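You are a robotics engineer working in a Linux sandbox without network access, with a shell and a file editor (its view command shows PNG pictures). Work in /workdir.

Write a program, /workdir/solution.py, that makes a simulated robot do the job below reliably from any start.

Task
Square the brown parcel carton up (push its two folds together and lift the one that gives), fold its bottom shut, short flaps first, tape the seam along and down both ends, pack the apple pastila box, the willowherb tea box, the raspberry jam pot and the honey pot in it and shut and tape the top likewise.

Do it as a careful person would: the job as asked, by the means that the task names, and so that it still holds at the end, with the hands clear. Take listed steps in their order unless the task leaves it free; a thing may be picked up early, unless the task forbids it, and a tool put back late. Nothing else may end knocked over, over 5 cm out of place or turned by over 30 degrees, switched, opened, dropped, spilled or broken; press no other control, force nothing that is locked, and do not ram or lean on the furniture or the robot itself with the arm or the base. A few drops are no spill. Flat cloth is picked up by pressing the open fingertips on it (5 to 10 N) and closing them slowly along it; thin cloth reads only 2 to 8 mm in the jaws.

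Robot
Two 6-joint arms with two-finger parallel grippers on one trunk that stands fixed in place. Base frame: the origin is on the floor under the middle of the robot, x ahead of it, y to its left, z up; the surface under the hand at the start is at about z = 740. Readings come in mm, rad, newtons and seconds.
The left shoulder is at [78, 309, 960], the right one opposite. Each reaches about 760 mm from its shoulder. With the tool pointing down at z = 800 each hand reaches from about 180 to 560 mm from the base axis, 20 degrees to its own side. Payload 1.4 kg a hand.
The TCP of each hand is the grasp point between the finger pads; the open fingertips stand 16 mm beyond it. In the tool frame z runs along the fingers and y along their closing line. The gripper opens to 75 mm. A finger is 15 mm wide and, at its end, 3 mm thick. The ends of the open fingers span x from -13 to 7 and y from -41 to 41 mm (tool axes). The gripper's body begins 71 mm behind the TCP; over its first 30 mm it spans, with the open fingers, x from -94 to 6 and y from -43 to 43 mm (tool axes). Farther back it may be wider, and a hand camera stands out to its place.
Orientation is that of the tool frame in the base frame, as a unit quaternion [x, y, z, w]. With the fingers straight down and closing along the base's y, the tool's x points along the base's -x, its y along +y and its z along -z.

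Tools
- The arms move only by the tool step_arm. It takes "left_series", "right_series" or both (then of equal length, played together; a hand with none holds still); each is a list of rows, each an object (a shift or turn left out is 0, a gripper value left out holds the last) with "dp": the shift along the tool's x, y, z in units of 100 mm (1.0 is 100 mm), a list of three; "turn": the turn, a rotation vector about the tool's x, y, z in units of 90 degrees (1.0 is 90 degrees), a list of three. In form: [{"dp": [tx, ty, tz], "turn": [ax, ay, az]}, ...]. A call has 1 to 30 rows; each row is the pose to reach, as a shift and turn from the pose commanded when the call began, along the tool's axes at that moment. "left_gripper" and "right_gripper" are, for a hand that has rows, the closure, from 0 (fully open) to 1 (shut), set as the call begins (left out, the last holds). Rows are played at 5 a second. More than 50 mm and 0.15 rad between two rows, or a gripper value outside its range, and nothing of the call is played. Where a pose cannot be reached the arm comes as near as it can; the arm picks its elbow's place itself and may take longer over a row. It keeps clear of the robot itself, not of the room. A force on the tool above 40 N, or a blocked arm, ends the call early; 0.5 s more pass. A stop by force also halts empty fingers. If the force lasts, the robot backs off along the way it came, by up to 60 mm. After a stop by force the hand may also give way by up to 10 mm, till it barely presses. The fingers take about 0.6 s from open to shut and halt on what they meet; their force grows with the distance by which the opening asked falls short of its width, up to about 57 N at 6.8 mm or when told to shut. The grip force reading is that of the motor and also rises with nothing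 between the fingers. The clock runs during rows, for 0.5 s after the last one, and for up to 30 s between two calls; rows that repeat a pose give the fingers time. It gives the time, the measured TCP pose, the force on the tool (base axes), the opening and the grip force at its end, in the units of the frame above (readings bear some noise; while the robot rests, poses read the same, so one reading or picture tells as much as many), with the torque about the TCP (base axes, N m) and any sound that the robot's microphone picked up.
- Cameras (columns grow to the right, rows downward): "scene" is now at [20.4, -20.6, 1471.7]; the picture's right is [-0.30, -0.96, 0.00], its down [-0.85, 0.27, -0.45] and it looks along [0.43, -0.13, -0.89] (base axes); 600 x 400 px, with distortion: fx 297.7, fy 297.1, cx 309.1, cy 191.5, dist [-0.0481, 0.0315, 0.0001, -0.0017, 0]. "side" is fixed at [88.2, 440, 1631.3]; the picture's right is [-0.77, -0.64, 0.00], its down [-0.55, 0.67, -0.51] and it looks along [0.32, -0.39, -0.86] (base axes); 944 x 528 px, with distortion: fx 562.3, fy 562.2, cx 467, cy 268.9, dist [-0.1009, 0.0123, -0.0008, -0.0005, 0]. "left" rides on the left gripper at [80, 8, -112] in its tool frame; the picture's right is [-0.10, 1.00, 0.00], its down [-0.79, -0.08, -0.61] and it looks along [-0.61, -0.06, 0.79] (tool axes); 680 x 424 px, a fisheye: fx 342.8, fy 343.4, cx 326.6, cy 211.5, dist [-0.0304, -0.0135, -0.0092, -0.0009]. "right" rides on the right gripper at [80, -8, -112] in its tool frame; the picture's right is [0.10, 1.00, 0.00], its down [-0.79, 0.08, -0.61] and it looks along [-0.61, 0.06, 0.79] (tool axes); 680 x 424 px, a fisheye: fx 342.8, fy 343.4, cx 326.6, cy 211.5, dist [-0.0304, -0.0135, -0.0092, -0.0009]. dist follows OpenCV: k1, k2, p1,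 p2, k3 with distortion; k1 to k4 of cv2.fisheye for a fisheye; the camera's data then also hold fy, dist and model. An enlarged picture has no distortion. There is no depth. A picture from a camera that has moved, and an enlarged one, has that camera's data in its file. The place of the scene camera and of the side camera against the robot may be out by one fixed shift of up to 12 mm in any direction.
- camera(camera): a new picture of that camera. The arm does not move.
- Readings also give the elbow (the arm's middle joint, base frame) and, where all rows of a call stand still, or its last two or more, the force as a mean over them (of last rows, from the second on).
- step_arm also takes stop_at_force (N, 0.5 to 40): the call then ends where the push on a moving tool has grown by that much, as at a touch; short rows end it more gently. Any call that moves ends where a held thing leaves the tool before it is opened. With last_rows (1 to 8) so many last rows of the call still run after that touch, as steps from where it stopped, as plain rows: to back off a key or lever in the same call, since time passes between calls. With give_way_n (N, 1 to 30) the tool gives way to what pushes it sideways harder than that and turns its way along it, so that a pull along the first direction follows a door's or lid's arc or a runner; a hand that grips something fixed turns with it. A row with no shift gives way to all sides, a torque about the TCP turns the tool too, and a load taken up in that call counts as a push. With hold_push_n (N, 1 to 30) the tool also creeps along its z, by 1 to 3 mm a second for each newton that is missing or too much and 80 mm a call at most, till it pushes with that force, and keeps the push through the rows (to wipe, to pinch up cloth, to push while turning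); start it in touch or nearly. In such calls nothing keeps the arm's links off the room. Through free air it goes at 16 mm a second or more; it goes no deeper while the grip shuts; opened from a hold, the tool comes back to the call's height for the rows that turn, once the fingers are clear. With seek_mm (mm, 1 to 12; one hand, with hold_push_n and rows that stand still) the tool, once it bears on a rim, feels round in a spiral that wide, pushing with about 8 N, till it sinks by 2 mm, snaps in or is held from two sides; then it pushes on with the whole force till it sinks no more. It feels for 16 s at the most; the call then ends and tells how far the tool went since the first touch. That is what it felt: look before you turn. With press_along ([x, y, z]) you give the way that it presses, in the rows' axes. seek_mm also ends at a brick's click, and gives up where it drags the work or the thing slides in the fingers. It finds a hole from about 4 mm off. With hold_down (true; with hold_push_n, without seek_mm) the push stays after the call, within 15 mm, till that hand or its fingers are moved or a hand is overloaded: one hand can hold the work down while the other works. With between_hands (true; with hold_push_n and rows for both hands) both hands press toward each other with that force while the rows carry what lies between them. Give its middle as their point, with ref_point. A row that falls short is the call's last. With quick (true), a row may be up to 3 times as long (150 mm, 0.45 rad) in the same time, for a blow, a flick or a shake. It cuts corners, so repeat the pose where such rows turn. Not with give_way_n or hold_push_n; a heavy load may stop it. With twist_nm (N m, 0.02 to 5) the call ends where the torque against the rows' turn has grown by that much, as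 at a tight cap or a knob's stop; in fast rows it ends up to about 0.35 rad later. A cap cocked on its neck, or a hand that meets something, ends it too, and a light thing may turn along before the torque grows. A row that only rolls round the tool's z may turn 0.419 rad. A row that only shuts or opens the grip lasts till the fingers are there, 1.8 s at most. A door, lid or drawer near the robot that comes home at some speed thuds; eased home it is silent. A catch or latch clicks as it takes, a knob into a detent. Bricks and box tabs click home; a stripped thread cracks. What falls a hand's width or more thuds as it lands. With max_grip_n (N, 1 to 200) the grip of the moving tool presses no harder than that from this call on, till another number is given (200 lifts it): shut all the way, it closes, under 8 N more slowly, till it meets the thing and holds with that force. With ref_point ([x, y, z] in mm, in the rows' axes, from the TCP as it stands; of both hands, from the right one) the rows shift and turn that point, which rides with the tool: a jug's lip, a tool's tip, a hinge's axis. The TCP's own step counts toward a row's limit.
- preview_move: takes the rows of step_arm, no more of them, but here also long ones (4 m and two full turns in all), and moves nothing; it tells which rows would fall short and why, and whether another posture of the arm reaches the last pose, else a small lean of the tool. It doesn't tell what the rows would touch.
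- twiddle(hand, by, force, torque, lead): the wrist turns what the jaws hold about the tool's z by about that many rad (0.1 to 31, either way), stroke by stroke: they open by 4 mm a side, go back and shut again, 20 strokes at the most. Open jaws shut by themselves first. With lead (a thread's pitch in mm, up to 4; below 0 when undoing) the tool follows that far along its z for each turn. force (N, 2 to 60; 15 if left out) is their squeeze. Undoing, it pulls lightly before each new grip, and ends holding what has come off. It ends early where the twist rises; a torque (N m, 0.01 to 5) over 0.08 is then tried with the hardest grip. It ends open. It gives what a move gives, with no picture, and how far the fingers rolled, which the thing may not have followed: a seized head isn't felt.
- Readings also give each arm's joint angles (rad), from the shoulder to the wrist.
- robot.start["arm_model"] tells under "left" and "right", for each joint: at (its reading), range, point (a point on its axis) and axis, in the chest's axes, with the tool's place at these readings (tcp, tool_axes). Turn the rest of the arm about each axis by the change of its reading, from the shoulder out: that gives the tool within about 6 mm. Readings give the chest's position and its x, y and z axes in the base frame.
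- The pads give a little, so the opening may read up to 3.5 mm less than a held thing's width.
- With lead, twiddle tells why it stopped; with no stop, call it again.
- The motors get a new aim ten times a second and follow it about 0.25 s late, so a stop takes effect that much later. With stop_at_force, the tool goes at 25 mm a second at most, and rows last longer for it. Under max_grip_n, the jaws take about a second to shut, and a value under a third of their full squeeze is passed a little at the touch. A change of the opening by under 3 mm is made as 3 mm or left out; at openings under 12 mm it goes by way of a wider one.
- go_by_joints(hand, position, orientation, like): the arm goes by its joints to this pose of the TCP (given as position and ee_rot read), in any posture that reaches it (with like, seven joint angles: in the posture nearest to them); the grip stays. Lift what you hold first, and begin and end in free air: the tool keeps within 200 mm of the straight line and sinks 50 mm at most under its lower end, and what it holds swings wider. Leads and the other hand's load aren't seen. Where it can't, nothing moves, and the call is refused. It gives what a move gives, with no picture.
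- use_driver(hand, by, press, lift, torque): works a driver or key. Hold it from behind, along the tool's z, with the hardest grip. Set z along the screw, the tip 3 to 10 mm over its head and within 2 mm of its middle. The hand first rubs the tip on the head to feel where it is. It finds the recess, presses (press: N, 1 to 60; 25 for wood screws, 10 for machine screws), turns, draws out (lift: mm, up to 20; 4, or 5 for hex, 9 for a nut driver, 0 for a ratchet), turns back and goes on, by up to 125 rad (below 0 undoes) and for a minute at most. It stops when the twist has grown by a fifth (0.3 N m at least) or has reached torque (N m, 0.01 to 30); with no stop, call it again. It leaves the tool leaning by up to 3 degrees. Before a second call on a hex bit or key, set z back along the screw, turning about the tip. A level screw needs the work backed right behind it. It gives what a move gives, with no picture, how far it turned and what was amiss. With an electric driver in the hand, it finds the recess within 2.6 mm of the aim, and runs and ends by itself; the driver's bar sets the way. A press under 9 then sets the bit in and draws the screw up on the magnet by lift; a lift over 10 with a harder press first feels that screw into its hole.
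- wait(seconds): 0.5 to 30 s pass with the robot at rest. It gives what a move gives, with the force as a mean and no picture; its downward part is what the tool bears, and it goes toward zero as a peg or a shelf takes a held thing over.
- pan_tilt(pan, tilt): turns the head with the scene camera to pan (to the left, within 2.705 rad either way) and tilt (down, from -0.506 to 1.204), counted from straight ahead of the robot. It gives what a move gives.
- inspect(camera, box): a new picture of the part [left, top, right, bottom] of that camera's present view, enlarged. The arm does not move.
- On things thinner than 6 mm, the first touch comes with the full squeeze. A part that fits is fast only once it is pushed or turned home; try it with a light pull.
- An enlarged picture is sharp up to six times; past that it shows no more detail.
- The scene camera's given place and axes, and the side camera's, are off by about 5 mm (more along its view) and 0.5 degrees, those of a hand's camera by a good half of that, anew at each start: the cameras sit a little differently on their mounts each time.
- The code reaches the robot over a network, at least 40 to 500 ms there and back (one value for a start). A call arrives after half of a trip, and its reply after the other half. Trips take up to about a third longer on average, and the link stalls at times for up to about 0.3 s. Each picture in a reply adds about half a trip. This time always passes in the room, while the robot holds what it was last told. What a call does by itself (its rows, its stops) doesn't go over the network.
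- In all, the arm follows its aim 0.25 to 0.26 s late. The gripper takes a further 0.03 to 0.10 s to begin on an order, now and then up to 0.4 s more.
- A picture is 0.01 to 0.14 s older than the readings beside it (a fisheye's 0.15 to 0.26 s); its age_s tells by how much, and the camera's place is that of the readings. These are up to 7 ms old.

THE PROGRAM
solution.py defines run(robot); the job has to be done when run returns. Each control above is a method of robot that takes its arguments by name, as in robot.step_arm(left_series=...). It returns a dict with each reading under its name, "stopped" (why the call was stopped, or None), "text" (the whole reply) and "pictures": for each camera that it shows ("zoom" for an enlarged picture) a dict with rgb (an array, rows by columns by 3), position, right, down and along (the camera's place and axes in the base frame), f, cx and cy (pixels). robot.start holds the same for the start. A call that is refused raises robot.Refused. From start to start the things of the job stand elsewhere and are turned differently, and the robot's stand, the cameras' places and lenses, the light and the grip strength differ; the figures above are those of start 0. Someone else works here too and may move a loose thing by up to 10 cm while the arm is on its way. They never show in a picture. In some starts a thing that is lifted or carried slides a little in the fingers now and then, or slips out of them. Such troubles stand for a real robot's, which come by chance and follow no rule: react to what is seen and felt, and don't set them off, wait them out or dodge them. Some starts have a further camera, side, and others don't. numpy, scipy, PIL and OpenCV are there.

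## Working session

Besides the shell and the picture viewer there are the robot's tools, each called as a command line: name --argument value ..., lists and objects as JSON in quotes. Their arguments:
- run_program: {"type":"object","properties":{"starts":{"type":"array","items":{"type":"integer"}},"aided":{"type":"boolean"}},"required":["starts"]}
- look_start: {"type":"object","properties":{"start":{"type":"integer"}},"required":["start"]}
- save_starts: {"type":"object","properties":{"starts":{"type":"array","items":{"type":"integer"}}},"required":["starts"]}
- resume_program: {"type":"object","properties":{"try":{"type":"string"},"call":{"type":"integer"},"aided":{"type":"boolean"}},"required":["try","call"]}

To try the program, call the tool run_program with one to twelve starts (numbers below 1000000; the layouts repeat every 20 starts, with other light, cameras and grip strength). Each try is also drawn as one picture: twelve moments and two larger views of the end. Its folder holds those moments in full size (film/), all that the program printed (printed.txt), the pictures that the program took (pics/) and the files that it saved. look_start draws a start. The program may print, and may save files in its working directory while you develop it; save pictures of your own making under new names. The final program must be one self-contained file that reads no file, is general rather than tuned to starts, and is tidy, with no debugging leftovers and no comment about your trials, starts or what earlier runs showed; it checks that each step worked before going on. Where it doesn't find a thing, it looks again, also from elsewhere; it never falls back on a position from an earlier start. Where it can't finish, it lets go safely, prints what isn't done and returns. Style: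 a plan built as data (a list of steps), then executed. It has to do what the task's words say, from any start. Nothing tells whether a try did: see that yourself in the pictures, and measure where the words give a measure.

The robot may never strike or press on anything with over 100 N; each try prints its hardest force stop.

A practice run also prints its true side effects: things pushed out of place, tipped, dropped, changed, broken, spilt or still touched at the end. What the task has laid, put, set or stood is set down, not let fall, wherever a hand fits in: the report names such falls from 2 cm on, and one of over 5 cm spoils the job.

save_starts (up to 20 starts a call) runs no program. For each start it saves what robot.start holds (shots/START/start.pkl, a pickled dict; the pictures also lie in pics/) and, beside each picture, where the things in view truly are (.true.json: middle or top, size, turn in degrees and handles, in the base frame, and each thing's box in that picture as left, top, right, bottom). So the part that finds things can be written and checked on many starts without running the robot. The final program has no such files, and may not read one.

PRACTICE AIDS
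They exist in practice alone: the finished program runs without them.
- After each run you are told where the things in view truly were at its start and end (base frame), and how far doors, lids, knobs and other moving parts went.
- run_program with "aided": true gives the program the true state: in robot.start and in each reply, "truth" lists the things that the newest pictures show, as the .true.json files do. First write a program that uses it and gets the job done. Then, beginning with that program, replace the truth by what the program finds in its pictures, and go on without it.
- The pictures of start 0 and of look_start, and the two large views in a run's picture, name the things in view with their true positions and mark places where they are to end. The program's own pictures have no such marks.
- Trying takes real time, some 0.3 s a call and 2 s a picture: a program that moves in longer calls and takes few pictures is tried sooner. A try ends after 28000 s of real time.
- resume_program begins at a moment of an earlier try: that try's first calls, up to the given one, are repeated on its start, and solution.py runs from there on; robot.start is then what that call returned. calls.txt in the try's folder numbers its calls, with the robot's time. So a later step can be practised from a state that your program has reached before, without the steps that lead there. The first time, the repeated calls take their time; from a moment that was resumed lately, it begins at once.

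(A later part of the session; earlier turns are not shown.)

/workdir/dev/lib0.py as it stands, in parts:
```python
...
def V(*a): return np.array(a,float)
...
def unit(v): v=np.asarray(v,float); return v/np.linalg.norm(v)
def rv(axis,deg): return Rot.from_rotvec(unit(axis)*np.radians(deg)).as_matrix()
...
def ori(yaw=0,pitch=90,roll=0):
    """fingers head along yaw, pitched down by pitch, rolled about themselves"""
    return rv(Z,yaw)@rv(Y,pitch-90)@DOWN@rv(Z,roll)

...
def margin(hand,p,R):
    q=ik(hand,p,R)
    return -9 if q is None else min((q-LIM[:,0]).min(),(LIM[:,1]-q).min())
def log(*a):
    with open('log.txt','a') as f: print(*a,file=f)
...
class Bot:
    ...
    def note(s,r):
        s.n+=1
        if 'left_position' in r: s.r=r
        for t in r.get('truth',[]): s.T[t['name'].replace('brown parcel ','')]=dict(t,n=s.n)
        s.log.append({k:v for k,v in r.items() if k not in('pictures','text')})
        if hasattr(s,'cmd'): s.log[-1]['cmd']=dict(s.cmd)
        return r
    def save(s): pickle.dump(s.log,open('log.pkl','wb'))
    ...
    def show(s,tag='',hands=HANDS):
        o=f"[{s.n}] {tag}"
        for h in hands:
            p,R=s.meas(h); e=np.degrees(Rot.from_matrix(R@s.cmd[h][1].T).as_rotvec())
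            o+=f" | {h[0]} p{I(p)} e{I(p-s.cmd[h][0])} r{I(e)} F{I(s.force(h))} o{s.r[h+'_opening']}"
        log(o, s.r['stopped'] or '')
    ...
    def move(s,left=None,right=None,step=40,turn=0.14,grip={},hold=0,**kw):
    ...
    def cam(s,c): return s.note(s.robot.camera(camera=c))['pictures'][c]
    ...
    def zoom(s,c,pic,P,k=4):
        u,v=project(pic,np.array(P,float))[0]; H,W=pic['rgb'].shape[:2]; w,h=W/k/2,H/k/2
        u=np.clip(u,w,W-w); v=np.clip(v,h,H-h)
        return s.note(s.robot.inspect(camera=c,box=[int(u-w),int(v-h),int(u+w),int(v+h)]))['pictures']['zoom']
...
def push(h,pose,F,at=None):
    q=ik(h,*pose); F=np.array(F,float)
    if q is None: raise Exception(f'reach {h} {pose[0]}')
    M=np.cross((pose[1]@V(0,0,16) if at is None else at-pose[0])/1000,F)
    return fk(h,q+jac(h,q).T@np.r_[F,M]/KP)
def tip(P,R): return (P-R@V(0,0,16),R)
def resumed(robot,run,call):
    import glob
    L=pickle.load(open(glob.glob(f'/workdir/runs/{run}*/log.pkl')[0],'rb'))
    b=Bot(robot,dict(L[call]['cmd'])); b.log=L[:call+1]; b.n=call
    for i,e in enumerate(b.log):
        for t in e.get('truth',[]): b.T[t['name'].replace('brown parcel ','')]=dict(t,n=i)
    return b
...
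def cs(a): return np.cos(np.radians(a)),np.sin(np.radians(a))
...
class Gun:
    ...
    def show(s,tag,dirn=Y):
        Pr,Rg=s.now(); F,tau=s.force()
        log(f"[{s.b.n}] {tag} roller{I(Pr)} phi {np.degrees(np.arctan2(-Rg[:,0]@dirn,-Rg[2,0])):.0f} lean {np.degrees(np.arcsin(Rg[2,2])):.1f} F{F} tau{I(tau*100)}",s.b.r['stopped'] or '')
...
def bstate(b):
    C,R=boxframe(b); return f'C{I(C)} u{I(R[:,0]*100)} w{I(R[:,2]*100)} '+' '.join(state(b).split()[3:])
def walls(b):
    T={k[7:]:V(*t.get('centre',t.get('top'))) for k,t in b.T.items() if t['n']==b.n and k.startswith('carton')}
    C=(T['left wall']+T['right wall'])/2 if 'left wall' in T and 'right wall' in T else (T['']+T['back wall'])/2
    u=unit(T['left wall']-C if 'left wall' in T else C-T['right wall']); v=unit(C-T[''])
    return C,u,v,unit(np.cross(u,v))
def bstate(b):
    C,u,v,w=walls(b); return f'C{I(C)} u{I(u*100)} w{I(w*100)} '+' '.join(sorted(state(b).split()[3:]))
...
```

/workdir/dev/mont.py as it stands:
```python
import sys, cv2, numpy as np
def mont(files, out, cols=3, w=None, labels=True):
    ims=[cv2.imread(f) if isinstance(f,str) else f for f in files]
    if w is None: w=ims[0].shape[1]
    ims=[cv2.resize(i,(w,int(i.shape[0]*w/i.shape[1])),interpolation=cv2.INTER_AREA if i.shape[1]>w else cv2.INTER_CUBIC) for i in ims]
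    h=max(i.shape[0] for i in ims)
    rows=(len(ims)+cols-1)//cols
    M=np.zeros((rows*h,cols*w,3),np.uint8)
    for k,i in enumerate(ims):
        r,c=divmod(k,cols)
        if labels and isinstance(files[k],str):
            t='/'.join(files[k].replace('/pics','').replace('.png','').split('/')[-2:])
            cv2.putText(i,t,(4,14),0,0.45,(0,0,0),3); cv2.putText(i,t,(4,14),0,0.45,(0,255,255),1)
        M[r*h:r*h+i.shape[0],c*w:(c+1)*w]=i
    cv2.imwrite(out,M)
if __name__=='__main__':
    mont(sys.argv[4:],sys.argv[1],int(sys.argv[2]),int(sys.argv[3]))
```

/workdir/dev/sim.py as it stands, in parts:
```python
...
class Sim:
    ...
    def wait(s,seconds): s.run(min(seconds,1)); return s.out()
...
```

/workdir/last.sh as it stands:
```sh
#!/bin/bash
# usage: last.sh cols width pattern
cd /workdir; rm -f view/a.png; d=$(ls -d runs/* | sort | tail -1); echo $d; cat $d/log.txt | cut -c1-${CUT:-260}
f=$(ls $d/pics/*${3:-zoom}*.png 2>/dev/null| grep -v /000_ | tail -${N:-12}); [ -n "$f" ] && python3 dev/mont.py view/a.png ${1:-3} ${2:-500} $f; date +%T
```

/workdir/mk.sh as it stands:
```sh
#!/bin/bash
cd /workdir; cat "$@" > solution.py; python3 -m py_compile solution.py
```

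View /workdir/view/a.png

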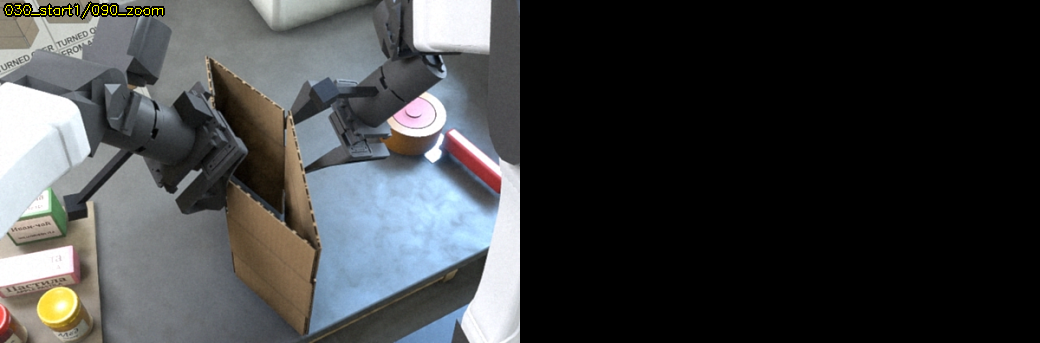

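```bash
cd /workdir
cat > dev/e18.py <<'EOF'
def run(robot):
    b=resumed(robot,'026',39); p=b.cam('scene')
    RL=ori(-60,40,-45); RR=rv(X,35)@ori(0,70)
    C,u,v,w=walls(b); log(bstate(b))
    def axle(P,u,F=0,gap=0):
        return dict(left=push('left',tip(P+u*(104+gap),RL),-u*F+Z*.4),right=push('right',tip(P-u*(104+gap),RR),u*F+Z*.4))
    P=C-w*30; u=unit(u*103-Z*10)
    b.move(**axle(P+Z*110,u,0,30))
    b.move(**axle(P-Z*10,u,0,25),step=25); b.show()
    b.move(**axle(P-Z*6,u,0,-6),step=10); b.show()
    b.move(**axle(P,u,3),step=10); b.show(); log(bstate(b))
    b.move(**axle(P+Z*30,u,3),step=10); log(bstate(b))
    b.move(**axle(V(430,-210,940),Y,3),step=15); b.show(); log(bstate(b))
    u=unit(V(-10,103,0))
    b.move(**axle(V(430,-210,890),u,3),step=8); b.show(); log(bstate(b))
    b.move(**axle(V(430,-210,890),u,0,25),step=10); b.cam('scene'); log(bstate(b))
    C,u,v,w=walls(b); RL=ori(-60,52,-45); RR=rv(X,30)@ori(0,65)
    def short(sg,a,r,off=4):
        c,s=cs(a); d=101.75-r*s+off*c; z=47+r*c+off*s
        return tip(C+u*d*sg+Z*z-v*8*sg,RL if sg>0 else RR)
    b.move(left=short(1,0,-15,0),right=short(-1,0,50,15),step=20); b.show(); log(bstate(b))
    for a in (10,20,35,55,75,90):
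        b.move(left=short(1,0,-15,-6),right=short(-1,a,50,0),step=10); b.show(a); log(bstate(b))
    b.move(right=[short(-1,a,50) for a in (60,30,10)],step=20); log(b.r['clock'],bstate(b))
    b.note(robot.wait(seconds=10)); log(b.r['clock'],bstate(b))
    b.move(right=[short(-1,a,50,0) for a in (40,70,90)],step=15); log(b.r['clock'],bstate(b))
    b.note(robot.wait(seconds=30)); log(b.r['clock'],bstate(b))
    b.move(right=[short(-1,a,50) for a in (60,30,10)],step=20); log(b.r['clock'],bstate(b))
    b.move(right=[short(-1,a,52,0) for a in range(30,141,22)],step=12); b.show(140); log(bstate(b))
    b.move(right=[short(-1,a,50) for a in (90,60,30)],step=20); log(b.r['clock'],bstate(b))
    b.zoom('scene',p,C+Z*50,2.0)
    b.save()
EOF
./mk.sh dev/lib0.py dev/e18.py; python3 dev/dry.py 1 026 39 2>&1 | tail -3 | cut -c1-200
```

```text
dry ok
```

```bash
cd /workdir && cat dev/lib0.py && cat dev/e18.py
```

```text
import numpy as np, cv2, json, pickle
from scipy.spatial.transform import Rotation as Rot
np.set_printoptions(precision=1,suppress=True,linewidth=200)
HANDS=('left','right')
def V(*a): return np.array(a,float)
def I(v): return '('+','.join(f'{round(float(x))}' for x in v)+')'
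def unit(v): v=np.asarray(v,float); return v/np.linalg.norm(v)
def rv(axis,deg): return Rot.from_rotvec(unit(axis)*np.radians(deg)).as_matrix()
X,Y,Z=np.eye(3)
DOWN=Rot.from_quat([0,1,0,0]).as_matrix()
def ori(yaw=0,pitch=90,roll=0):
    """fingers head along yaw, pitched down by pitch, rolled about themselves"""
    return rv(Z,yaw)@rv(Y,pitch-90)@DOWN@rv(Z,roll)

BASE={'left':V(60,300,960),'right':V(60,-300,960)}
LIM=np.array([[-2.583,2.583],[-1.536,2.059],[0.035,3.054],[-1.536,1.536],[0.035,3.107],[-2.059,2.059]])
L1,L2,A2=264.,np.hypot(245,60),np.arctan2(60,245)
def ik(hand,p,R):
    W=np.asarray(p,float)-44*R[:,0]-166.3*R[:,2]-BASE[hand]
    q1=np.arctan2(W[1],W[0]); e=V(np.cos(q1),np.sin(q1),0); n=V(-e[1],e[0],0)
    z=R[:,2]; pitch=np.arctan2(-z[2],z@e)
    q5=np.pi/2-np.arcsin(np.clip(z@n,-1,1))
    x0=-np.cos(pitch)*Z-np.sin(pitch)*e
    q6=np.arctan2(-x0@R[:,1],x0@R[:,0])
    r=np.hypot(W[0],W[1])-20-74*np.cos(pitch); h=W[2]+74*np.sin(pitch)
    D=np.hypot(r,h); c=(L1**2+D**2-L2**2)/(2*L1*D)
    if abs(c)>1 or D>510: return None
    up=np.arctan2(h,r)+np.arccos(c); q2=np.pi/2-up
    fp=A2-np.arctan2(h-L1*np.sin(up),r-L1*np.cos(up))
    return V(q1,q2,fp-q2+np.pi/2,pitch-fp,q5,q6)
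def fk(hand,q):
    e=V(np.cos(q[0]),np.sin(q[0]),0); fp=q[1]+q[2]-np.pi/2; pitch=fp+q[3]
    W=BASE[hand]+e*(20+L1*np.sin(q[1])+L2*np.cos(A2-fp)+74*np.cos(pitch))+Z*(L1*np.cos(q[1])+L2*np.sin(A2-fp)-74*np.sin(pitch))
    R=ori(np.degrees(q[0]),np.degrees(pitch))@rv(X,np.degrees(q[4])-90)@rv(Z,np.degrees(q[5]))
    return W+44*R[:,0]+166.3*R[:,2],R
def margin(hand,p,R):
    q=ik(hand,p,R)
    return -9 if q is None else min((q-LIM[:,0]).min(),(LIM[:,1]-q).min())
def log(*a):
    with open('log.txt','a') as f: print(*a,file=f)
def project(p,P):
    d=np.atleast_2d(P)-p['position']
    x,y,z=d@p['right'],d@p['down'],d@p['along']
    m=p.get('model'); k=p.get('dist')
    if m=='fisheye':
        r=np.hypot(x,y)+1e-9; t=np.arctan2(r,z); s=t*(1+k[0]*t**2+k[1]*t**4+k[2]*t**6+k[3]*t**8)/r
        a,b=x*s,y*s
    else:
        a,b=x/z,y/z
        if m=='radial':
            r2=a*a+b*b; g=1+k[0]*r2+k[1]*r2**2+k[4]*r2**3
            a,b=a*g+2*k[2]*a*b+k[3]*(r2+2*a*a), b*g+k[2]*(r2+2*b*b)+2*k[3]*a*b
    return np.stack([p['cx']+p['f']*a,p['cy']+p.get('fy',p['f'])*b],-1)
class Bot:
    def __init__(s,robot,cmd=None):
        s.robot=robot; s.r=robot.start; s.T={}; s.n=0; s.log=[]
        s.note(s.r); s.n=0
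        s.cmd=cmd or {h:s.meas(h) for h in HANDS}
    def note(s,r):
        s.n+=1
        if 'left_position' in r: s.r=r
        for t in r.get('truth',[]): s.T[t['name'].replace('brown parcel ','')]=dict(t,n=s.n)
        s.log.append({k:v for k,v in r.items() if k not in('pictures','text')})
        if hasattr(s,'cmd'): s.log[-1]['cmd']=dict(s.cmd)
        return r
    def save(s): pickle.dump(s.log,open('log.pkl','wb'))
    def meas(s,h): return np.array(s.r[h+'_position']),Rot.from_quat(s.r[h+'_ee_rot']).as_matrix()
    def force(s,h): return np.array(s.r[h+'_ft_force'])
    def show(s,tag='',hands=HANDS):
        o=f"[{s.n}] {tag}"
        for h in hands:
            p,R=s.meas(h); e=np.degrees(Rot.from_matrix(R@s.cmd[h][1].T).as_rotvec())
            o+=f" | {h[0]} p{I(p)} e{I(p-s.cmd[h][0])} r{I(e)} F{I(s.force(h))} o{s.r[h+'_opening']}"
        log(o, s.r['stopped'] or '')
    def joints(s,h,p,R):
        r=s.robot.go_by_joints(hand=h,position=list(map(float,p)),orientation=Rot.from_matrix(R).as_quat().tolist())
        s.cmd[h]=(np.array(p,float),R); return s.note(r)
    def move(s,left=None,right=None,step=40,turn=0.14,grip={},hold=0,**kw):
        way={h:(w if isinstance(w,list) else [w]) for h,w in (('left',left),('right',right)) if w is not None}
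        for h in grip: way.setdefault(h,[s.cmd[h]])
        N=max(map(len,way.values())); rows={h:[] for h in way}; last=dict(s.cmd)
        for i in range(N):
            seg={}
            for h,w in way.items():
                p,R=w[min(i,len(w)-1)]; p=np.array(p,float); R=last[h][1] if R is None else R
                seg[h]=(last[h][0],last[h][1],p-last[h][0],Rot.from_matrix(last[h][1].T@R).as_rotvec()); last[h]=(p,R)
            n=int(max(1,*[np.ceil(max(np.linalg.norm(d)/step,np.linalg.norm(w)/turn)) for _,_,d,w in seg.values()]))
            for h,(p,R,d,w) in seg.items():
                rows[h]+=[(p+d*k/n,R@Rot.from_rotvec(w*k/n).as_matrix()) for k in range(1,n+1)]
        for h in rows:
            for p,R in rows[h]:
                if margin(h,p,R)<0.0: s.save(); raise Exception(f'reach {h} {p} {ik(h,p,R)}')
            rows[h]+=[rows[h][-1]]*hold
        n=len(next(iter(rows.values())))
        for a in range(0,n,30):
            args=dict(kw)
            for h in rows:
                p0,R0=s.cmd[h]
                args[h+'_series']=[{'dp':(R0.T@(p-p0)/100).tolist(),'turn':(Rot.from_matrix(R0.T@R).as_rotvec()/(np.pi/2)).tolist()} for p,R in rows[h][a:a+30]]
                if h in grip: args[h+'_gripper']=float(grip[h])
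            r=s.robot.step_arm(**args)
            for h in rows: s.cmd[h]=rows[h][a:a+30][-1]
            s.note(r)
            extra=[l for l in r['text'].split('\n') if not l.startswith(('clock','left_','right_','chest','head','left joints','right joints','stops so far'))]
            if extra: log('   >>',extra)
            if r['stopped'] or 'out of reach' in r['text']:
                for h in rows: s.cmd[h]=s.meas(h)
                break
        return r
    def swing(s,left=None,right=None,**kw):
        goal={h:g for h,g in (('left',left),('right',right)) if g is not None}
        for h,g in goal.items():
            if margin(h,*g)<0: raise Exception(f'reach {h} {g[0]} {ik(h,*g)}')
        Q={h:(ik(h,*s.cmd[h]),ik(h,*g)) for h,g in goal.items()}
        n=int(max(np.abs(b-a).max() for a,b in Q.values())/0.3)+1
        return s.move(**{h:[fk(h,a+(b-a)*k/n) for k in range(1,n+1)] for h,(a,b) in Q.items()},**kw)
    def cam(s,c): return s.note(s.robot.camera(camera=c))['pictures'][c]
    def head(s,P):
        d=np.array(P,float)-V(0,0,1472)
        return s.note(s.robot.pan_tilt(pan=float(np.arctan2(d[1],d[0])),tilt=float(min(1.2,np.arctan2(-d[2],np.hypot(d[0],d[1]))))))
    def zoom(s,c,pic,P,k=4):
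        u,v=project(pic,np.array(P,float))[0]; H,W=pic['rgb'].shape[:2]; w,h=W/k/2,H/k/2
        u=np.clip(u,w,W-w); v=np.clip(v,h,H-h)
        return s.note(s.robot.inspect(camera=c,box=[int(u-w),int(v-h),int(u+w),int(v+h)]))['pictures']['zoom']
def state(b):
    T=b.T; o=''
    for k,t in T.items():
        if t['n']!=b.n: continue
        if 'now' in t and 'carton' in k and abs(t['now'])>0.5 and 'back wall' not in k: o+=' '+''.join(w[0] for w in k.split()[1:])+f"={t['now']:.0f}"
    c=T['carton']; return f"c{I(c['centre'])} yaw{c['yaw']:.0f} t{c['tilt']:.0f}"+o
def jac(h,q):
    p,R=fk(h,q); J=np.zeros((6,6))
    for i in range(6):
        p2,R2=fk(h,q+1e-5*np.eye(6)[i]); J[:3,i]=(p2-p)/1e-2; J[3:,i]=Rot.from_matrix(R2@R.T).as_rotvec()/1e-5
    return J
KP=V(80,80,80,10,10,10)
def push(h,pose,F,at=None):
    q=ik(h,*pose); F=np.array(F,float)
    if q is None: raise Exception(f'reach {h} {pose[0]}')
    M=np.cross((pose[1]@V(0,0,16) if at is None else at-pose[0])/1000,F)
    return fk(h,q+jac(h,q).T@np.r_[F,M]/KP)
def tip(P,R): return (P-R@V(0,0,16),R)
def resumed(robot,run,call):
    import glob
    L=pickle.load(open(glob.glob(f'/workdir/runs/{run}*/log.pkl')[0],'rb'))
    b=Bot(robot,dict(L[call]['cmd'])); b.log=L[:call+1]; b.n=call
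    for i,e in enumerate(b.log):
        for t in e.get('truth',[]): b.T[t['name'].replace('brown parcel ','')]=dict(t,n=i)
    return b
def frame(b):
    c=b.T['carton']; Rc=rv(Z,c['yaw']+90); C=V(*c['centre'][:2],740)
    return Rc,(lambda x,y,z: C+Rc@V(x,y,z))
def cs(a): return np.cos(np.radians(a)),np.sin(np.radians(a))
def at(P,R,o): return (np.asarray(P,float)-R@V(*o),R)
def lowfinger(R): return (0,38.75 if R[2,1]<0 else -38.75,16)
ROLLER=V(141.5,-50.5,0)
def gunR(s,phi):
    """gun's axes for travel along s, handle leaning phi toward s"""
    x=-Z*np.cos(np.radians(phi))-s*np.sin(np.radians(phi)); z=np.cross(Z,s)
    return np.c_[x,np.cross(z,x),z]
def gunstate(b):
    return ' '.join(n+str([v for k,v in t.items() if k not in('box','n','name','R') and not(k=='size' and 'gun' in n)]) for n,t in b.T.items() if 'tape' in n and t['n']==b.n)
def gunframe(b):
    g=b.T['red tape gun']; return V(*g['centre']),rv(Z,g['yaw'])
def loaded(h,pose,loads):
    """command that holds pose while the tool exerts the (force, point) loads"""
    q=ik(h,*pose)
    if q is None: raise Exception(f'reach {h} {pose[0]}')
    w=sum(np.r_[F,np.cross((P-pose[0])/1000,F)] for F,P in loads)
    return fk(h,q+jac(h,q).T@w/KP)
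class Gun:
    def __init__(s,b,h,Rrel,hand='right'): s.b,s.h,s.Rrel,s.hand=b,h,Rrel,hand
    def pose(s,Pr,Rg,F=(0,0,0)):
        return loaded(s.hand,(Pr+Rg@(s.h-ROLLER),Rg@s.Rrel),[(Z*4.2,Pr+Rg@(V(10,-10,0)-ROLLER)),(V(*F),Pr)])
    def now(s):
        P,R=s.b.meas(s.hand); Rg=R@s.Rrel.T; return P+Rg@(ROLLER-s.h),Rg
    def force(s):
        b=s.b; q=ik(s.hand,*b.meas(s.hand)); tau=KP*(ik(s.hand,*b.cmd[s.hand])-q); Pr,Rg=s.now(); P=b.meas(s.hand)[0]; J=jac(s.hand,q)
        A=lambda Q: np.array([J.T@np.r_[e,np.cross((Q-P)/1000,e)] for e in np.eye(3)]).T
        tau=tau-A(Pr+Rg@(V(10,-10,0)-ROLLER))@Z*4.2; w=1/V(.8,.8,.8,.12,.12,.12)
        return np.linalg.lstsq(A(Pr)*w[:,None],tau*w,rcond=None)[0],tau
    def show(s,tag,dirn=Y):
        Pr,Rg=s.now(); F,tau=s.force()
        log(f"[{s.b.n}] {tag} roller{I(Pr)} phi {np.degrees(np.arctan2(-Rg[:,0]@dirn,-Rg[2,0])):.0f} lean {np.degrees(np.arcsin(Rg[2,2])):.1f} F{F} tau{I(tau*100)}",s.b.r['stopped'] or '')
def boxframe(b):
    """centre and axes (u to left wall, v front->back, w to top) of the squared carton from truth"""
    T={k[7:]:V(*t.get('centre',t.get('top'))) for k,t in b.T.items() if t['n']==b.n and k.startswith('carton')}
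    M={'':(0,-71.75,0),'back wall':(0,71.75,0),'left wall':(101.75,0,0),'right wall':(-101.75,0,0),'inside':(0,0,-44.5)}
    ks=[k for k in M if k in T]; A=np.array([M[k] for k in ks],float); B=np.array([T[k] for k in ks])
    R=Rot.align_vectors(B-B.mean(0),A-A.mean(0))[0].as_matrix()
    return B.mean(0)-R@A.mean(0),R
def bstate(b):
    C,R=boxframe(b); return f'C{I(C)} u{I(R[:,0]*100)} w{I(R[:,2]*100)} '+' '.join(state(b).split()[3:])
def walls(b):
    T={k[7:]:V(*t.get('centre',t.get('top'))) for k,t in b.T.items() if t['n']==b.n and k.startswith('carton')}
    C=(T['left wall']+T['right wall'])/2 if 'left wall' in T and 'right wall' in T else (T['']+T['back wall'])/2
    u=unit(T['left wall']-C if 'left wall' in T else C-T['right wall']); v=unit(C-T[''])
    return C,u,v,unit(np.cross(u,v))
def bstate(b):
    C,u,v,w=walls(b); return f'C{I(C)} u{I(u*100)} w{I(w*100)} '+' '.join(sorted(state(b).split()[3:]))
def aim(z,y):
    z=unit(z); y=unit(y-z*(z@y)); return np.c_[np.cross(y,z),y,z]
def run(robot):
    b=resumed(robot,'026',39); p=b.cam('scene')
    RL=ori(-60,40,-45); RR=rv(X,35)@ori(0,70)
    C,u,v,w=walls(b); log(bstate(b))
    def axle(P,u,F=0,gap=0):
        return dict(left=push('left',tip(P+u*(104+gap),RL),-u*F+Z*.4),right=push('right',tip(P-u*(104+gap),RR),u*F+Z*.4))
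    P=C-w*30; u=unit(u*103-Z*10)
    b.move(**axle(P+Z*110,u,0,30))
    b.move(**axle(P-Z*10,u,0,25),step=25); b.show()
    b.move(**axle(P-Z*6,u,0,-6),step=10); b.show()
    b.move(**axle(P,u,3),step=10); b.show(); log(bstate(b))
    b.move(**axle(P+Z*30,u,3),step=10); log(bstate(b))
    b.move(**axle(V(430,-210,940),Y,3),step=15); b.show(); log(bstate(b))
    u=unit(V(-10,103,0))
    b.move(**axle(V(430,-210,890),u,3),step=8); b.show(); log(bstate(b))
    b.move(**axle(V(430,-210,890),u,0,25),step=10); b.cam('scene'); log(bstate(b))
    C,u,v,w=walls(b); RL=ori(-60,52,-45); RR=rv(X,30)@ori(0,65)
    def short(sg,a,r,off=4):
        c,s=cs(a); d=101.75-r*s+off*c; z=47+r*c+off*s
        return tip(C+u*d*sg+Z*z-v*8*sg,RL if sg>0 else RR)
    b.move(left=short(1,0,-15,0),right=short(-1,0,50,15),step=20); b.show(); log(bstate(b))
    for a in (10,20,35,55,75,90):
        b.move(left=short(1,0,-15,-6),right=short(-1,a,50,0),step=10); b.show(a); log(bstate(b))
    b.move(right=[short(-1,a,50) for a in (60,30,10)],step=20); log(b.r['clock'],bstate(b))
    b.note(robot.wait(seconds=10)); log(b.r['clock'],bstate(b))
    b.move(right=[short(-1,a,50,0) for a in (40,70,90)],step=15); log(b.r['clock'],bstate(b))
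    b.note(robot.wait(seconds=30)); log(b.r['clock'],bstate(b))
    b.move(right=[short(-1,a,50) for a in (60,30,10)],step=20); log(b.r['clock'],bstate(b))
    b.move(right=[short(-1,a,52,0) for a in range(30,141,22)],step=12); b.show(140); log(bstate(b))
    b.move(right=[short(-1,a,50) for a in (90,60,30)],step=20); log(b.r['clock'],bstate(b))
    b.zoom('scene',p,C+Z*50,2.0)
    b.save()
```

resume_program --try "026_start1" --call 39 --aided true

```text
start 1: the program ran to its end; ended at 157 s after 25 calls; force stops 0; side effects: none; picture: runs/031_start1/film.png
truly, at the start (base frame, mm): brown parcel carton middle [449.0, -173.0, 742.0], turned -90.0 degrees; apple pastila box middle [503.0, 98.0, 765.0], turned -104.0 degrees; brown parcel carton inside top [404.0, -173.0, 813.0], turned -90.0 degrees; willowherb tea box middle [584.0, 79.0, 783.0], turned -104.0 degrees; raspberry jam pot middle [428.0, 162.0, 785.0], turned -104.0 degrees; honey pot middle [407.0, 76.0, 785.0], turned -104.0 degrees; brown parcel carton left bottom flap middle [366.0, -143.0, 748.0], turned to 0.0 degrees (shut 90.0, open 0.0); brown parcel carton front bottom flap middle [362.0, -173.0, 742.0], turned to 0.0 degrees (shut 90.0, open 0.0); brown parcel carton left wall middle [449.0, -143.0, 748.0], turned to 2.0 degrees (shut 90.0, open 0.0); brown parcel carton back bottom flap middle [362.0, -313.0, 751.0], turned to 0.0 degrees (shut 90.0, open 0.0); brown parcel carton back wall middle [448.0, -313.0, 751.0], turned to 178.0 degrees (shut 90.0, open 0.0); brown parcel carton left top flap middle [531.0, -143.0, 748.0], turned to 0.0 degrees (shut 90.0, open 0.0); brown parcel carton front top flap middle [535.0, -174.0, 742.0], turned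 to 0.0 degrees (shut 90.0, open 0.0); brown parcel carton back top flap middle [535.0, -313.0, 751.0], turned to 0.0 degrees (shut 90.0, open 0.0); parcel goods board middle [495.0, 100.0, 744.0], turned -104.0 degrees
truly, at the end (base frame, mm): brown parcel carton middle [359.0, -214.0, 861.0], turned -86.0 degrees; apple pastila box middle [503.0, 98.0, 765.0], turned -104.0 degrees; brown parcel carton inside top [430.0, -209.0, 906.0], turned -86.0 degrees; willowherb tea box middle [584.0, 79.0, 783.0], turned -104.0 degrees; raspberry jam pot middle [428.0, 162.0, 785.0], turned -104.0 degrees; honey pot middle [407.0, 76.0, 785.0], turned -104.0 degrees; brown parcel carton right bottom flap middle [437.0, -281.0, 923.0], turned to 65.3 degrees (shut 90.0, open 0.0); brown parcel carton left bottom flap middle [424.0, -110.0, 944.0], turned to 0.0 degrees (shut 90.0, open 0.0); brown parcel carton left wall middle [424.0, -110.0, 861.0], turned to 87.2 degrees (shut 90.0, open 0.0); brown parcel carton right wall middle [438.0, -314.0, 861.0], turned to 87.2 degrees (shut 90.0, open 0.0); brown parcel carton front bottom flap middle [359.0, -214.0, 948.0], turned to 0.0 degrees (shut 90.0, open 0.0); brown parcel carton back bottom flap middle [503.0, -210.0, 948.0], turned to -1.5 degrees (shut 90.0, open 0.0); brown parcel carton left top flap middle [424.0, -110.0, 779.0], turned to 0.0 degrees (shut 90.0, open 0.0); brown parcel carton back wall middle [502.0, -210.0, 861.0], turned to 92.8 degrees (shut 90.0, open 0.0); brown parcel carton right top flap middle [437.0, -314.0, 779.0], turned to -0.1 degrees (shut 90.0, open 0.0); brown parcel carton front top flap middle [359.0, -214.0, 775.0], turned to 0.3 degrees (shut 90.0, open 0.0)
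truly, parts that move: brown parcel carton left bottom flap turns from 90 (shut) to 0 (open) degrees: 0 at the start, 0 to 0 on the way, 0 at the end; brown parcel carton front bottom flap turns from 90 (shut) to 0 (open) degrees: 0 at the start, 0 to 0 on the way, 0 at the end; brown parcel carton left wall turns from 90 (shut) to 0 (open) degrees: 2 at the start, 2 to 91.4 on the way, 87.2 at the end; brown parcel carton back bottom flap turns from 90 (shut) to 0 (open) degrees: 0 at the start, -2.6 to 0.2 on the way, -1.5 at the end; brown parcel carton back wall turns from 90 (shut) to 0 (open) degrees: 178 at the start, 88.6 to 178 on the way, 92.8 at the end; brown parcel carton left top flap turns from 90 (shut) to 0 (open) degrees: 0 at the start, 0 to 0 on the way, 0 at the end; brown parcel carton front top flap turns from 90 (shut) to 0 (open) degrees: 0 at the start, -0.3 to 0.3 on the way, 0.3 at the end; brown parcel carton back top flap turns from 90 (shut) to 0 (open) degrees: 0 at the start, 0 to 1.8 on the way, 1.6 at the end
```

```bash
cd /workdir && N=1 CUT=200 ./last.sh 1 520
```

```text
runs/031_start1
C(411,-297,814) u(3,100,0) w(100,-3,0) lw=91 rw=91
[42]  | l p(384,-160,815) e(4,-1,10) r(-1,0,0) F(-1,1,1) o0.0 | r p(374,-438,834) e(2,-5,4) r(-1,0,0) F(-2,0,1) o0.0 
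[43]  | l p(385,-182,814) e(6,8,2) r(0,0,1) F(-2,5,0) o0.0 | r p(375,-411,826) e(2,-9,-5) r(-1,-1,0) F(1,-4,-1) o0.0 
[44]  | l p(384,-182,816) e(8,18,-19) r(4,1,2) F(1,3,0) o0.0 | r p(373,-409,831) e(5,-16,-10) r(-4,-1,0) F(0,-4,-1) o0.0 
C(414,-294,816) u(3,100,-2) w(100,-3,0) lw=91 rw=91
C(410,-292,836) u(4,100,-7) w(99,-5,-13) lw=91 rw=91
[46]  | l p(422,-94,934) e(1,15,-29) r(4,2,2) F(0,2,-2) o0.0 | r p(423,-323,945) e(2,-14,-12) r(-3,0,0) F(-1,-3,-2) o0.0 
C(412,-208,898) u(3,100,0) w(-40,2,-92) lw=89 rw=89
[47]  | l p(420,-95,912) e(6,15,-3) r(3,1,2) F(2,3,1) o0.0 | r p(436,-323,909) e(6,-15,2) r(-3,-2,-1) F(1,-2,1) o0.0 
C(431,-206,868) u(-5,100,6) w(0,6,-100) btf=1 lw=89 rw=89
C(428,-206,861) u(-5,100,0) w(0,0,-100) lw=89 rw=89
[50]  | l p(411,-93,908) e(1,3,2) r(-1,0,0) F(-3,3,0) o0.0 | r p(436,-331,964) e(0,-1,-6) r(1,0,0) F(-1,-1,-2) o0.0 
C(428,-208,861) u(-6,100,0) w(0,0,-100) lw=89 rw=89
[51] 10 | l p(412,-95,907) e(1,8,2) r(0,0,0) F(-2,4,0) o0.0 | r p(440,-317,969) e(5,-10,-1) r(-1,-1,-1) F(2,-2,1) o0.0 
C(430,-208,862) u(-7,100,0) w(-1,-1,-100) lw=88 rbf=6 rw=88
[52] 20 | l p(412,-95,907) e(2,8,2) r(0,0,0) F(-3,3,1) o0.0 | r p(442,-312,968) e(8,-15,1) r(-2,-2,-1) F(2,-4,2) o0.0 
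C(432,-208,861) u(-9,100,0) w(0,0,-100) lw=88 rbf=10 rw=88
[53] 35 | l p(412,-93,906) e(1,10,1) r(1,0,1) F(-2,4,2) o0.0 | r p(447,-306,966) e(14,-20,5) r(-3,-4,-2) F(2,-6,2) o0.0 
C(434,-206,861) u(-11,99,0) w(0,0,-100) lw=86 rbf=14 rw=86
[54] 55 | l p(412,-93,906) e(1,10,1) r(1,0,1) F(-2,5,1) o0.0 | r p(448,-294,960) e(15,-20,10) r(-3,-4,-1) F(3,-6,4) o0.0 
C(436,-206,861) u(-12,99,0) w(0,0,-100) lw=86 rbf=32 rw=86
[55] 75 | l p(412,-93,906) e(2,10,1) r(1,0,1) F(-2,4,0) o0.0 | r p(448,-281,948) e(15,-15,14) r(-2,-4,-1) F(1,-4,5) o0.0 
C(436,-206,861) u(-12,99,0) w(0,0,-100) bbf=-1 lw=86 rbf=57 rw=86
[56] 90 | l p(412,-92,906) e(2,10,1) r(1,0,1) F(-2,4,0) o0.0 | r p(448,-277,941) e(15,-12,20) r(-2,-5,-1) F(-1,-4,8) o0.0 
C(436,-206,861) u(-13,99,0) w(0,0,-100) bbf=-3 lw=86 rbf=68 rw=86
106.7 C(430,-206,861) u(-7,100,0) w(0,0,-100) bbf=-1 lw=88 rbf=33 rw=88
117.4 C(430,-206,861) u(-7,100,0) w(0,0,-100) bbf=-1 lw=88 rbf=33 rw=88
119.4 C(433,-206,861) u(-9,100,0) w(0,0,-100) bbf=-1 btf=2 lw=87 rbf=82 rw=87
150.1 C(433,-206,861) u(-9,100,0) w(0,0,-100) bbf=-1 btf=2 lw=87 rbf=82 rw=87
151.8 C(430,-206,861) u(-6,100,0) w(0,0,-100) bbf=-1 lw=87 rbf=48 rw=87
[62] 140 | l p(412,-92,906) e(1,10,0) r(1,0,1) F(-2,2,0) o0.0 | r p(441,-275,895) e(8,7,15) r(1,-2,1) F(0,0,5) o0.0 
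C(435,-206,861) u(-10,100,0) w(0,0,-100) bbf=-2 btf=2 lw=87 rbf=127 rw=87
157.0 C(431,-212,861) u(-7,100,0) w(0,0,-100) bbf=-2 lw=87 rbf=65 rw=87
09:28:45
```

View /workdir/view/a.png

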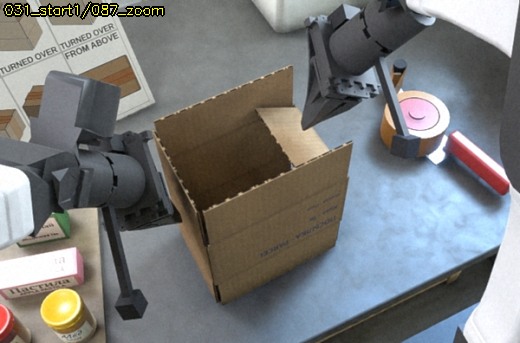

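```bash
cd /workdir
cat > dev/e19.py <<'E'
def run(robot):
    b=resumed(robot,'031',63); p=b.cam('scene')
    C,u,v,w=walls(b); RL=ori(-60,52,-45); RR=rv(X,30)@ori(0,65)
    def short(sg,a,r,off=4):
        c,s=cs(a); d=101.75-r*s+off*c; z=47+r*c+off*s
        return tip(C+u*d*sg+Z*z-v*3*sg,RL if sg>0 else RR)
    b.move(left=short(1,0,-15,15),right=short(-1,0,50,15),step=20)
    b.move(left=short(1,0,50,15),right=short(-1,0,-15,5),step=20); b.show(); log(bstate(b))
    for a in (15,35,55,75,90,110,130,145):
        b.move(right=short(-1,0,-15,-8),left=short(1,a,52,0),step=10); b.show(a); log(bstate(b))
    b.move(left=[short(1,a,50) for a in (90,60,30)],step=20); log(b.r['clock'],bstate(b))
    b.move(left=short(1,10,110),right=short(-1,0,110,15)); log(bstate(b))
    C,u,v,w=walls(b); RL=ori(-70,45,0); RR=rv(X,40)@ori(0,78)
    def long(sg,a,r,off=4):
        c,s=cs(a); d=71.75-r*s+off*c; z=50.5+r*c+off*s
        return tip(C+v*d*sg+Z*z,RL if sg<0 else RR)
    b.move(left=long(-1,0,95,25),right=long(1,0,95,25)); b.show()
    b.move(left=long(-1,0,52,20),right=long(1,0,52,20),step=15); b.show(); log(bstate(b))
    for a in (5,15,25,35,45,60,75,90):
        b.move(left=long(-1,a,52,0),right=long(1,a,52,0),step=10); b.show(a); log(bstate(b))
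        if a in(35,90): b.zoom('scene',p,C+Z*50,2.5)
    b.save()
E
./mk.sh dev/lib0.py dev/e19.py; tail -3 runs/031_start1/calls.txt | cut -c1-150; python3 dev/dry.py 1 031 63 2>&1 | tail -5 | cut -c1-250
```

```text
62 154.9 s step_arm
63 157.0 s step_arm
64 157.2 s inspect
    ~~~~~~^^^^^^^^^^^^^^^^^^^^^^^^^^^^^^^^^^^^^^^^^^^^^
  File "/workdir/solution.py", line 92, in move
    if margin(h,p,R)<0.0: s.save(); raise Exception(f'reach {h} {p} {ik(h,p,R)}')
                                    ^^^^^^^^^^^^^^^^^^^^^^^^^^^^^^^^^^^^^^^^^^^^^
Exception: reach right [ 524.4 -219.4 1018.5] None
```

```bash
cd /workdir && cat > /tmp/q.py <<'E'
exec(open('dev/lib0.py').read())
for name,h,Ps in (('back R','right',[V(525,-210,1000),V(522,-210,965),V(450,-210,915)]),('front L','left',[V(335,-210,1000),V(340,-210,965),V(410,-210,915)])):
  print(name)
  for lean in (0,20,30,40,50):
    sg=1 if h=='right' else -1
    print(lean,[ (p,round(min(margin(h,*tip(P,rv(X,lean*sg)@ori(0,p))) for P in Ps),2)) for p in (85,75,65,55,45,35)])
E
python3 /tmp/q.py | sed 's/np.float64//g'
```

```text
back R
0 [(85, -9), (75, -9), (65, (0.35)), (55, (0.69)), (45, (0.86)), (35, (0.66))]
20 [(85, -9), (75, (0.08)), (65, (0.5)), (55, (0.82)), (45, (0.77)), (35, (0.58))]
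30 [(85, -9), (75, (0.18)), (65, (0.58)), (55, (0.9)), (45, (0.72)), (35, (0.53))]
40 [(85, -9), (75, (0.26)), (65, (0.67)), (55, (0.88)), (45, (0.67)), (35, (0.49))]
50 [(85, -9), (75, (0.34)), (65, (0.69)), (55, (0.76)), (45, (0.62)), (35, (0.45))]
front L
0 [(85, -9), (75, -9), (65, -9), (55, -9), (45, -9), (35, -9)]
20 [(85, -9), (75, -9), (65, -9), (55, -9), (45, (0.61)), (35, (0.74))]
30 [(85, -9), (75, -9), (65, (0.64)), (55, (0.8)), (45, (0.88)), (35, (0.79))]
40 [(85, (0.58)), (75, (0.83)), (65, (0.9)), (55, (0.86)), (45, (0.84)), (35, (0.83))]
50 [(85, (0.95)), (75, (0.89)), (65, (0.84)), (55, (0.81)), (45, (0.79)), (35, (0.78))]
```

```bash
cd /workdir && sed -i 's/RR=rv(X,40)@ori(0,78)/RR=rv(X,38)@ori(0,68)/' dev/e19.py && ./mk.sh dev/lib0.py dev/e19.py; python3 dev/dry.py 1 031 63 2>&1 | tail -3 | cut -c1-250
```

```text
dry ok
```

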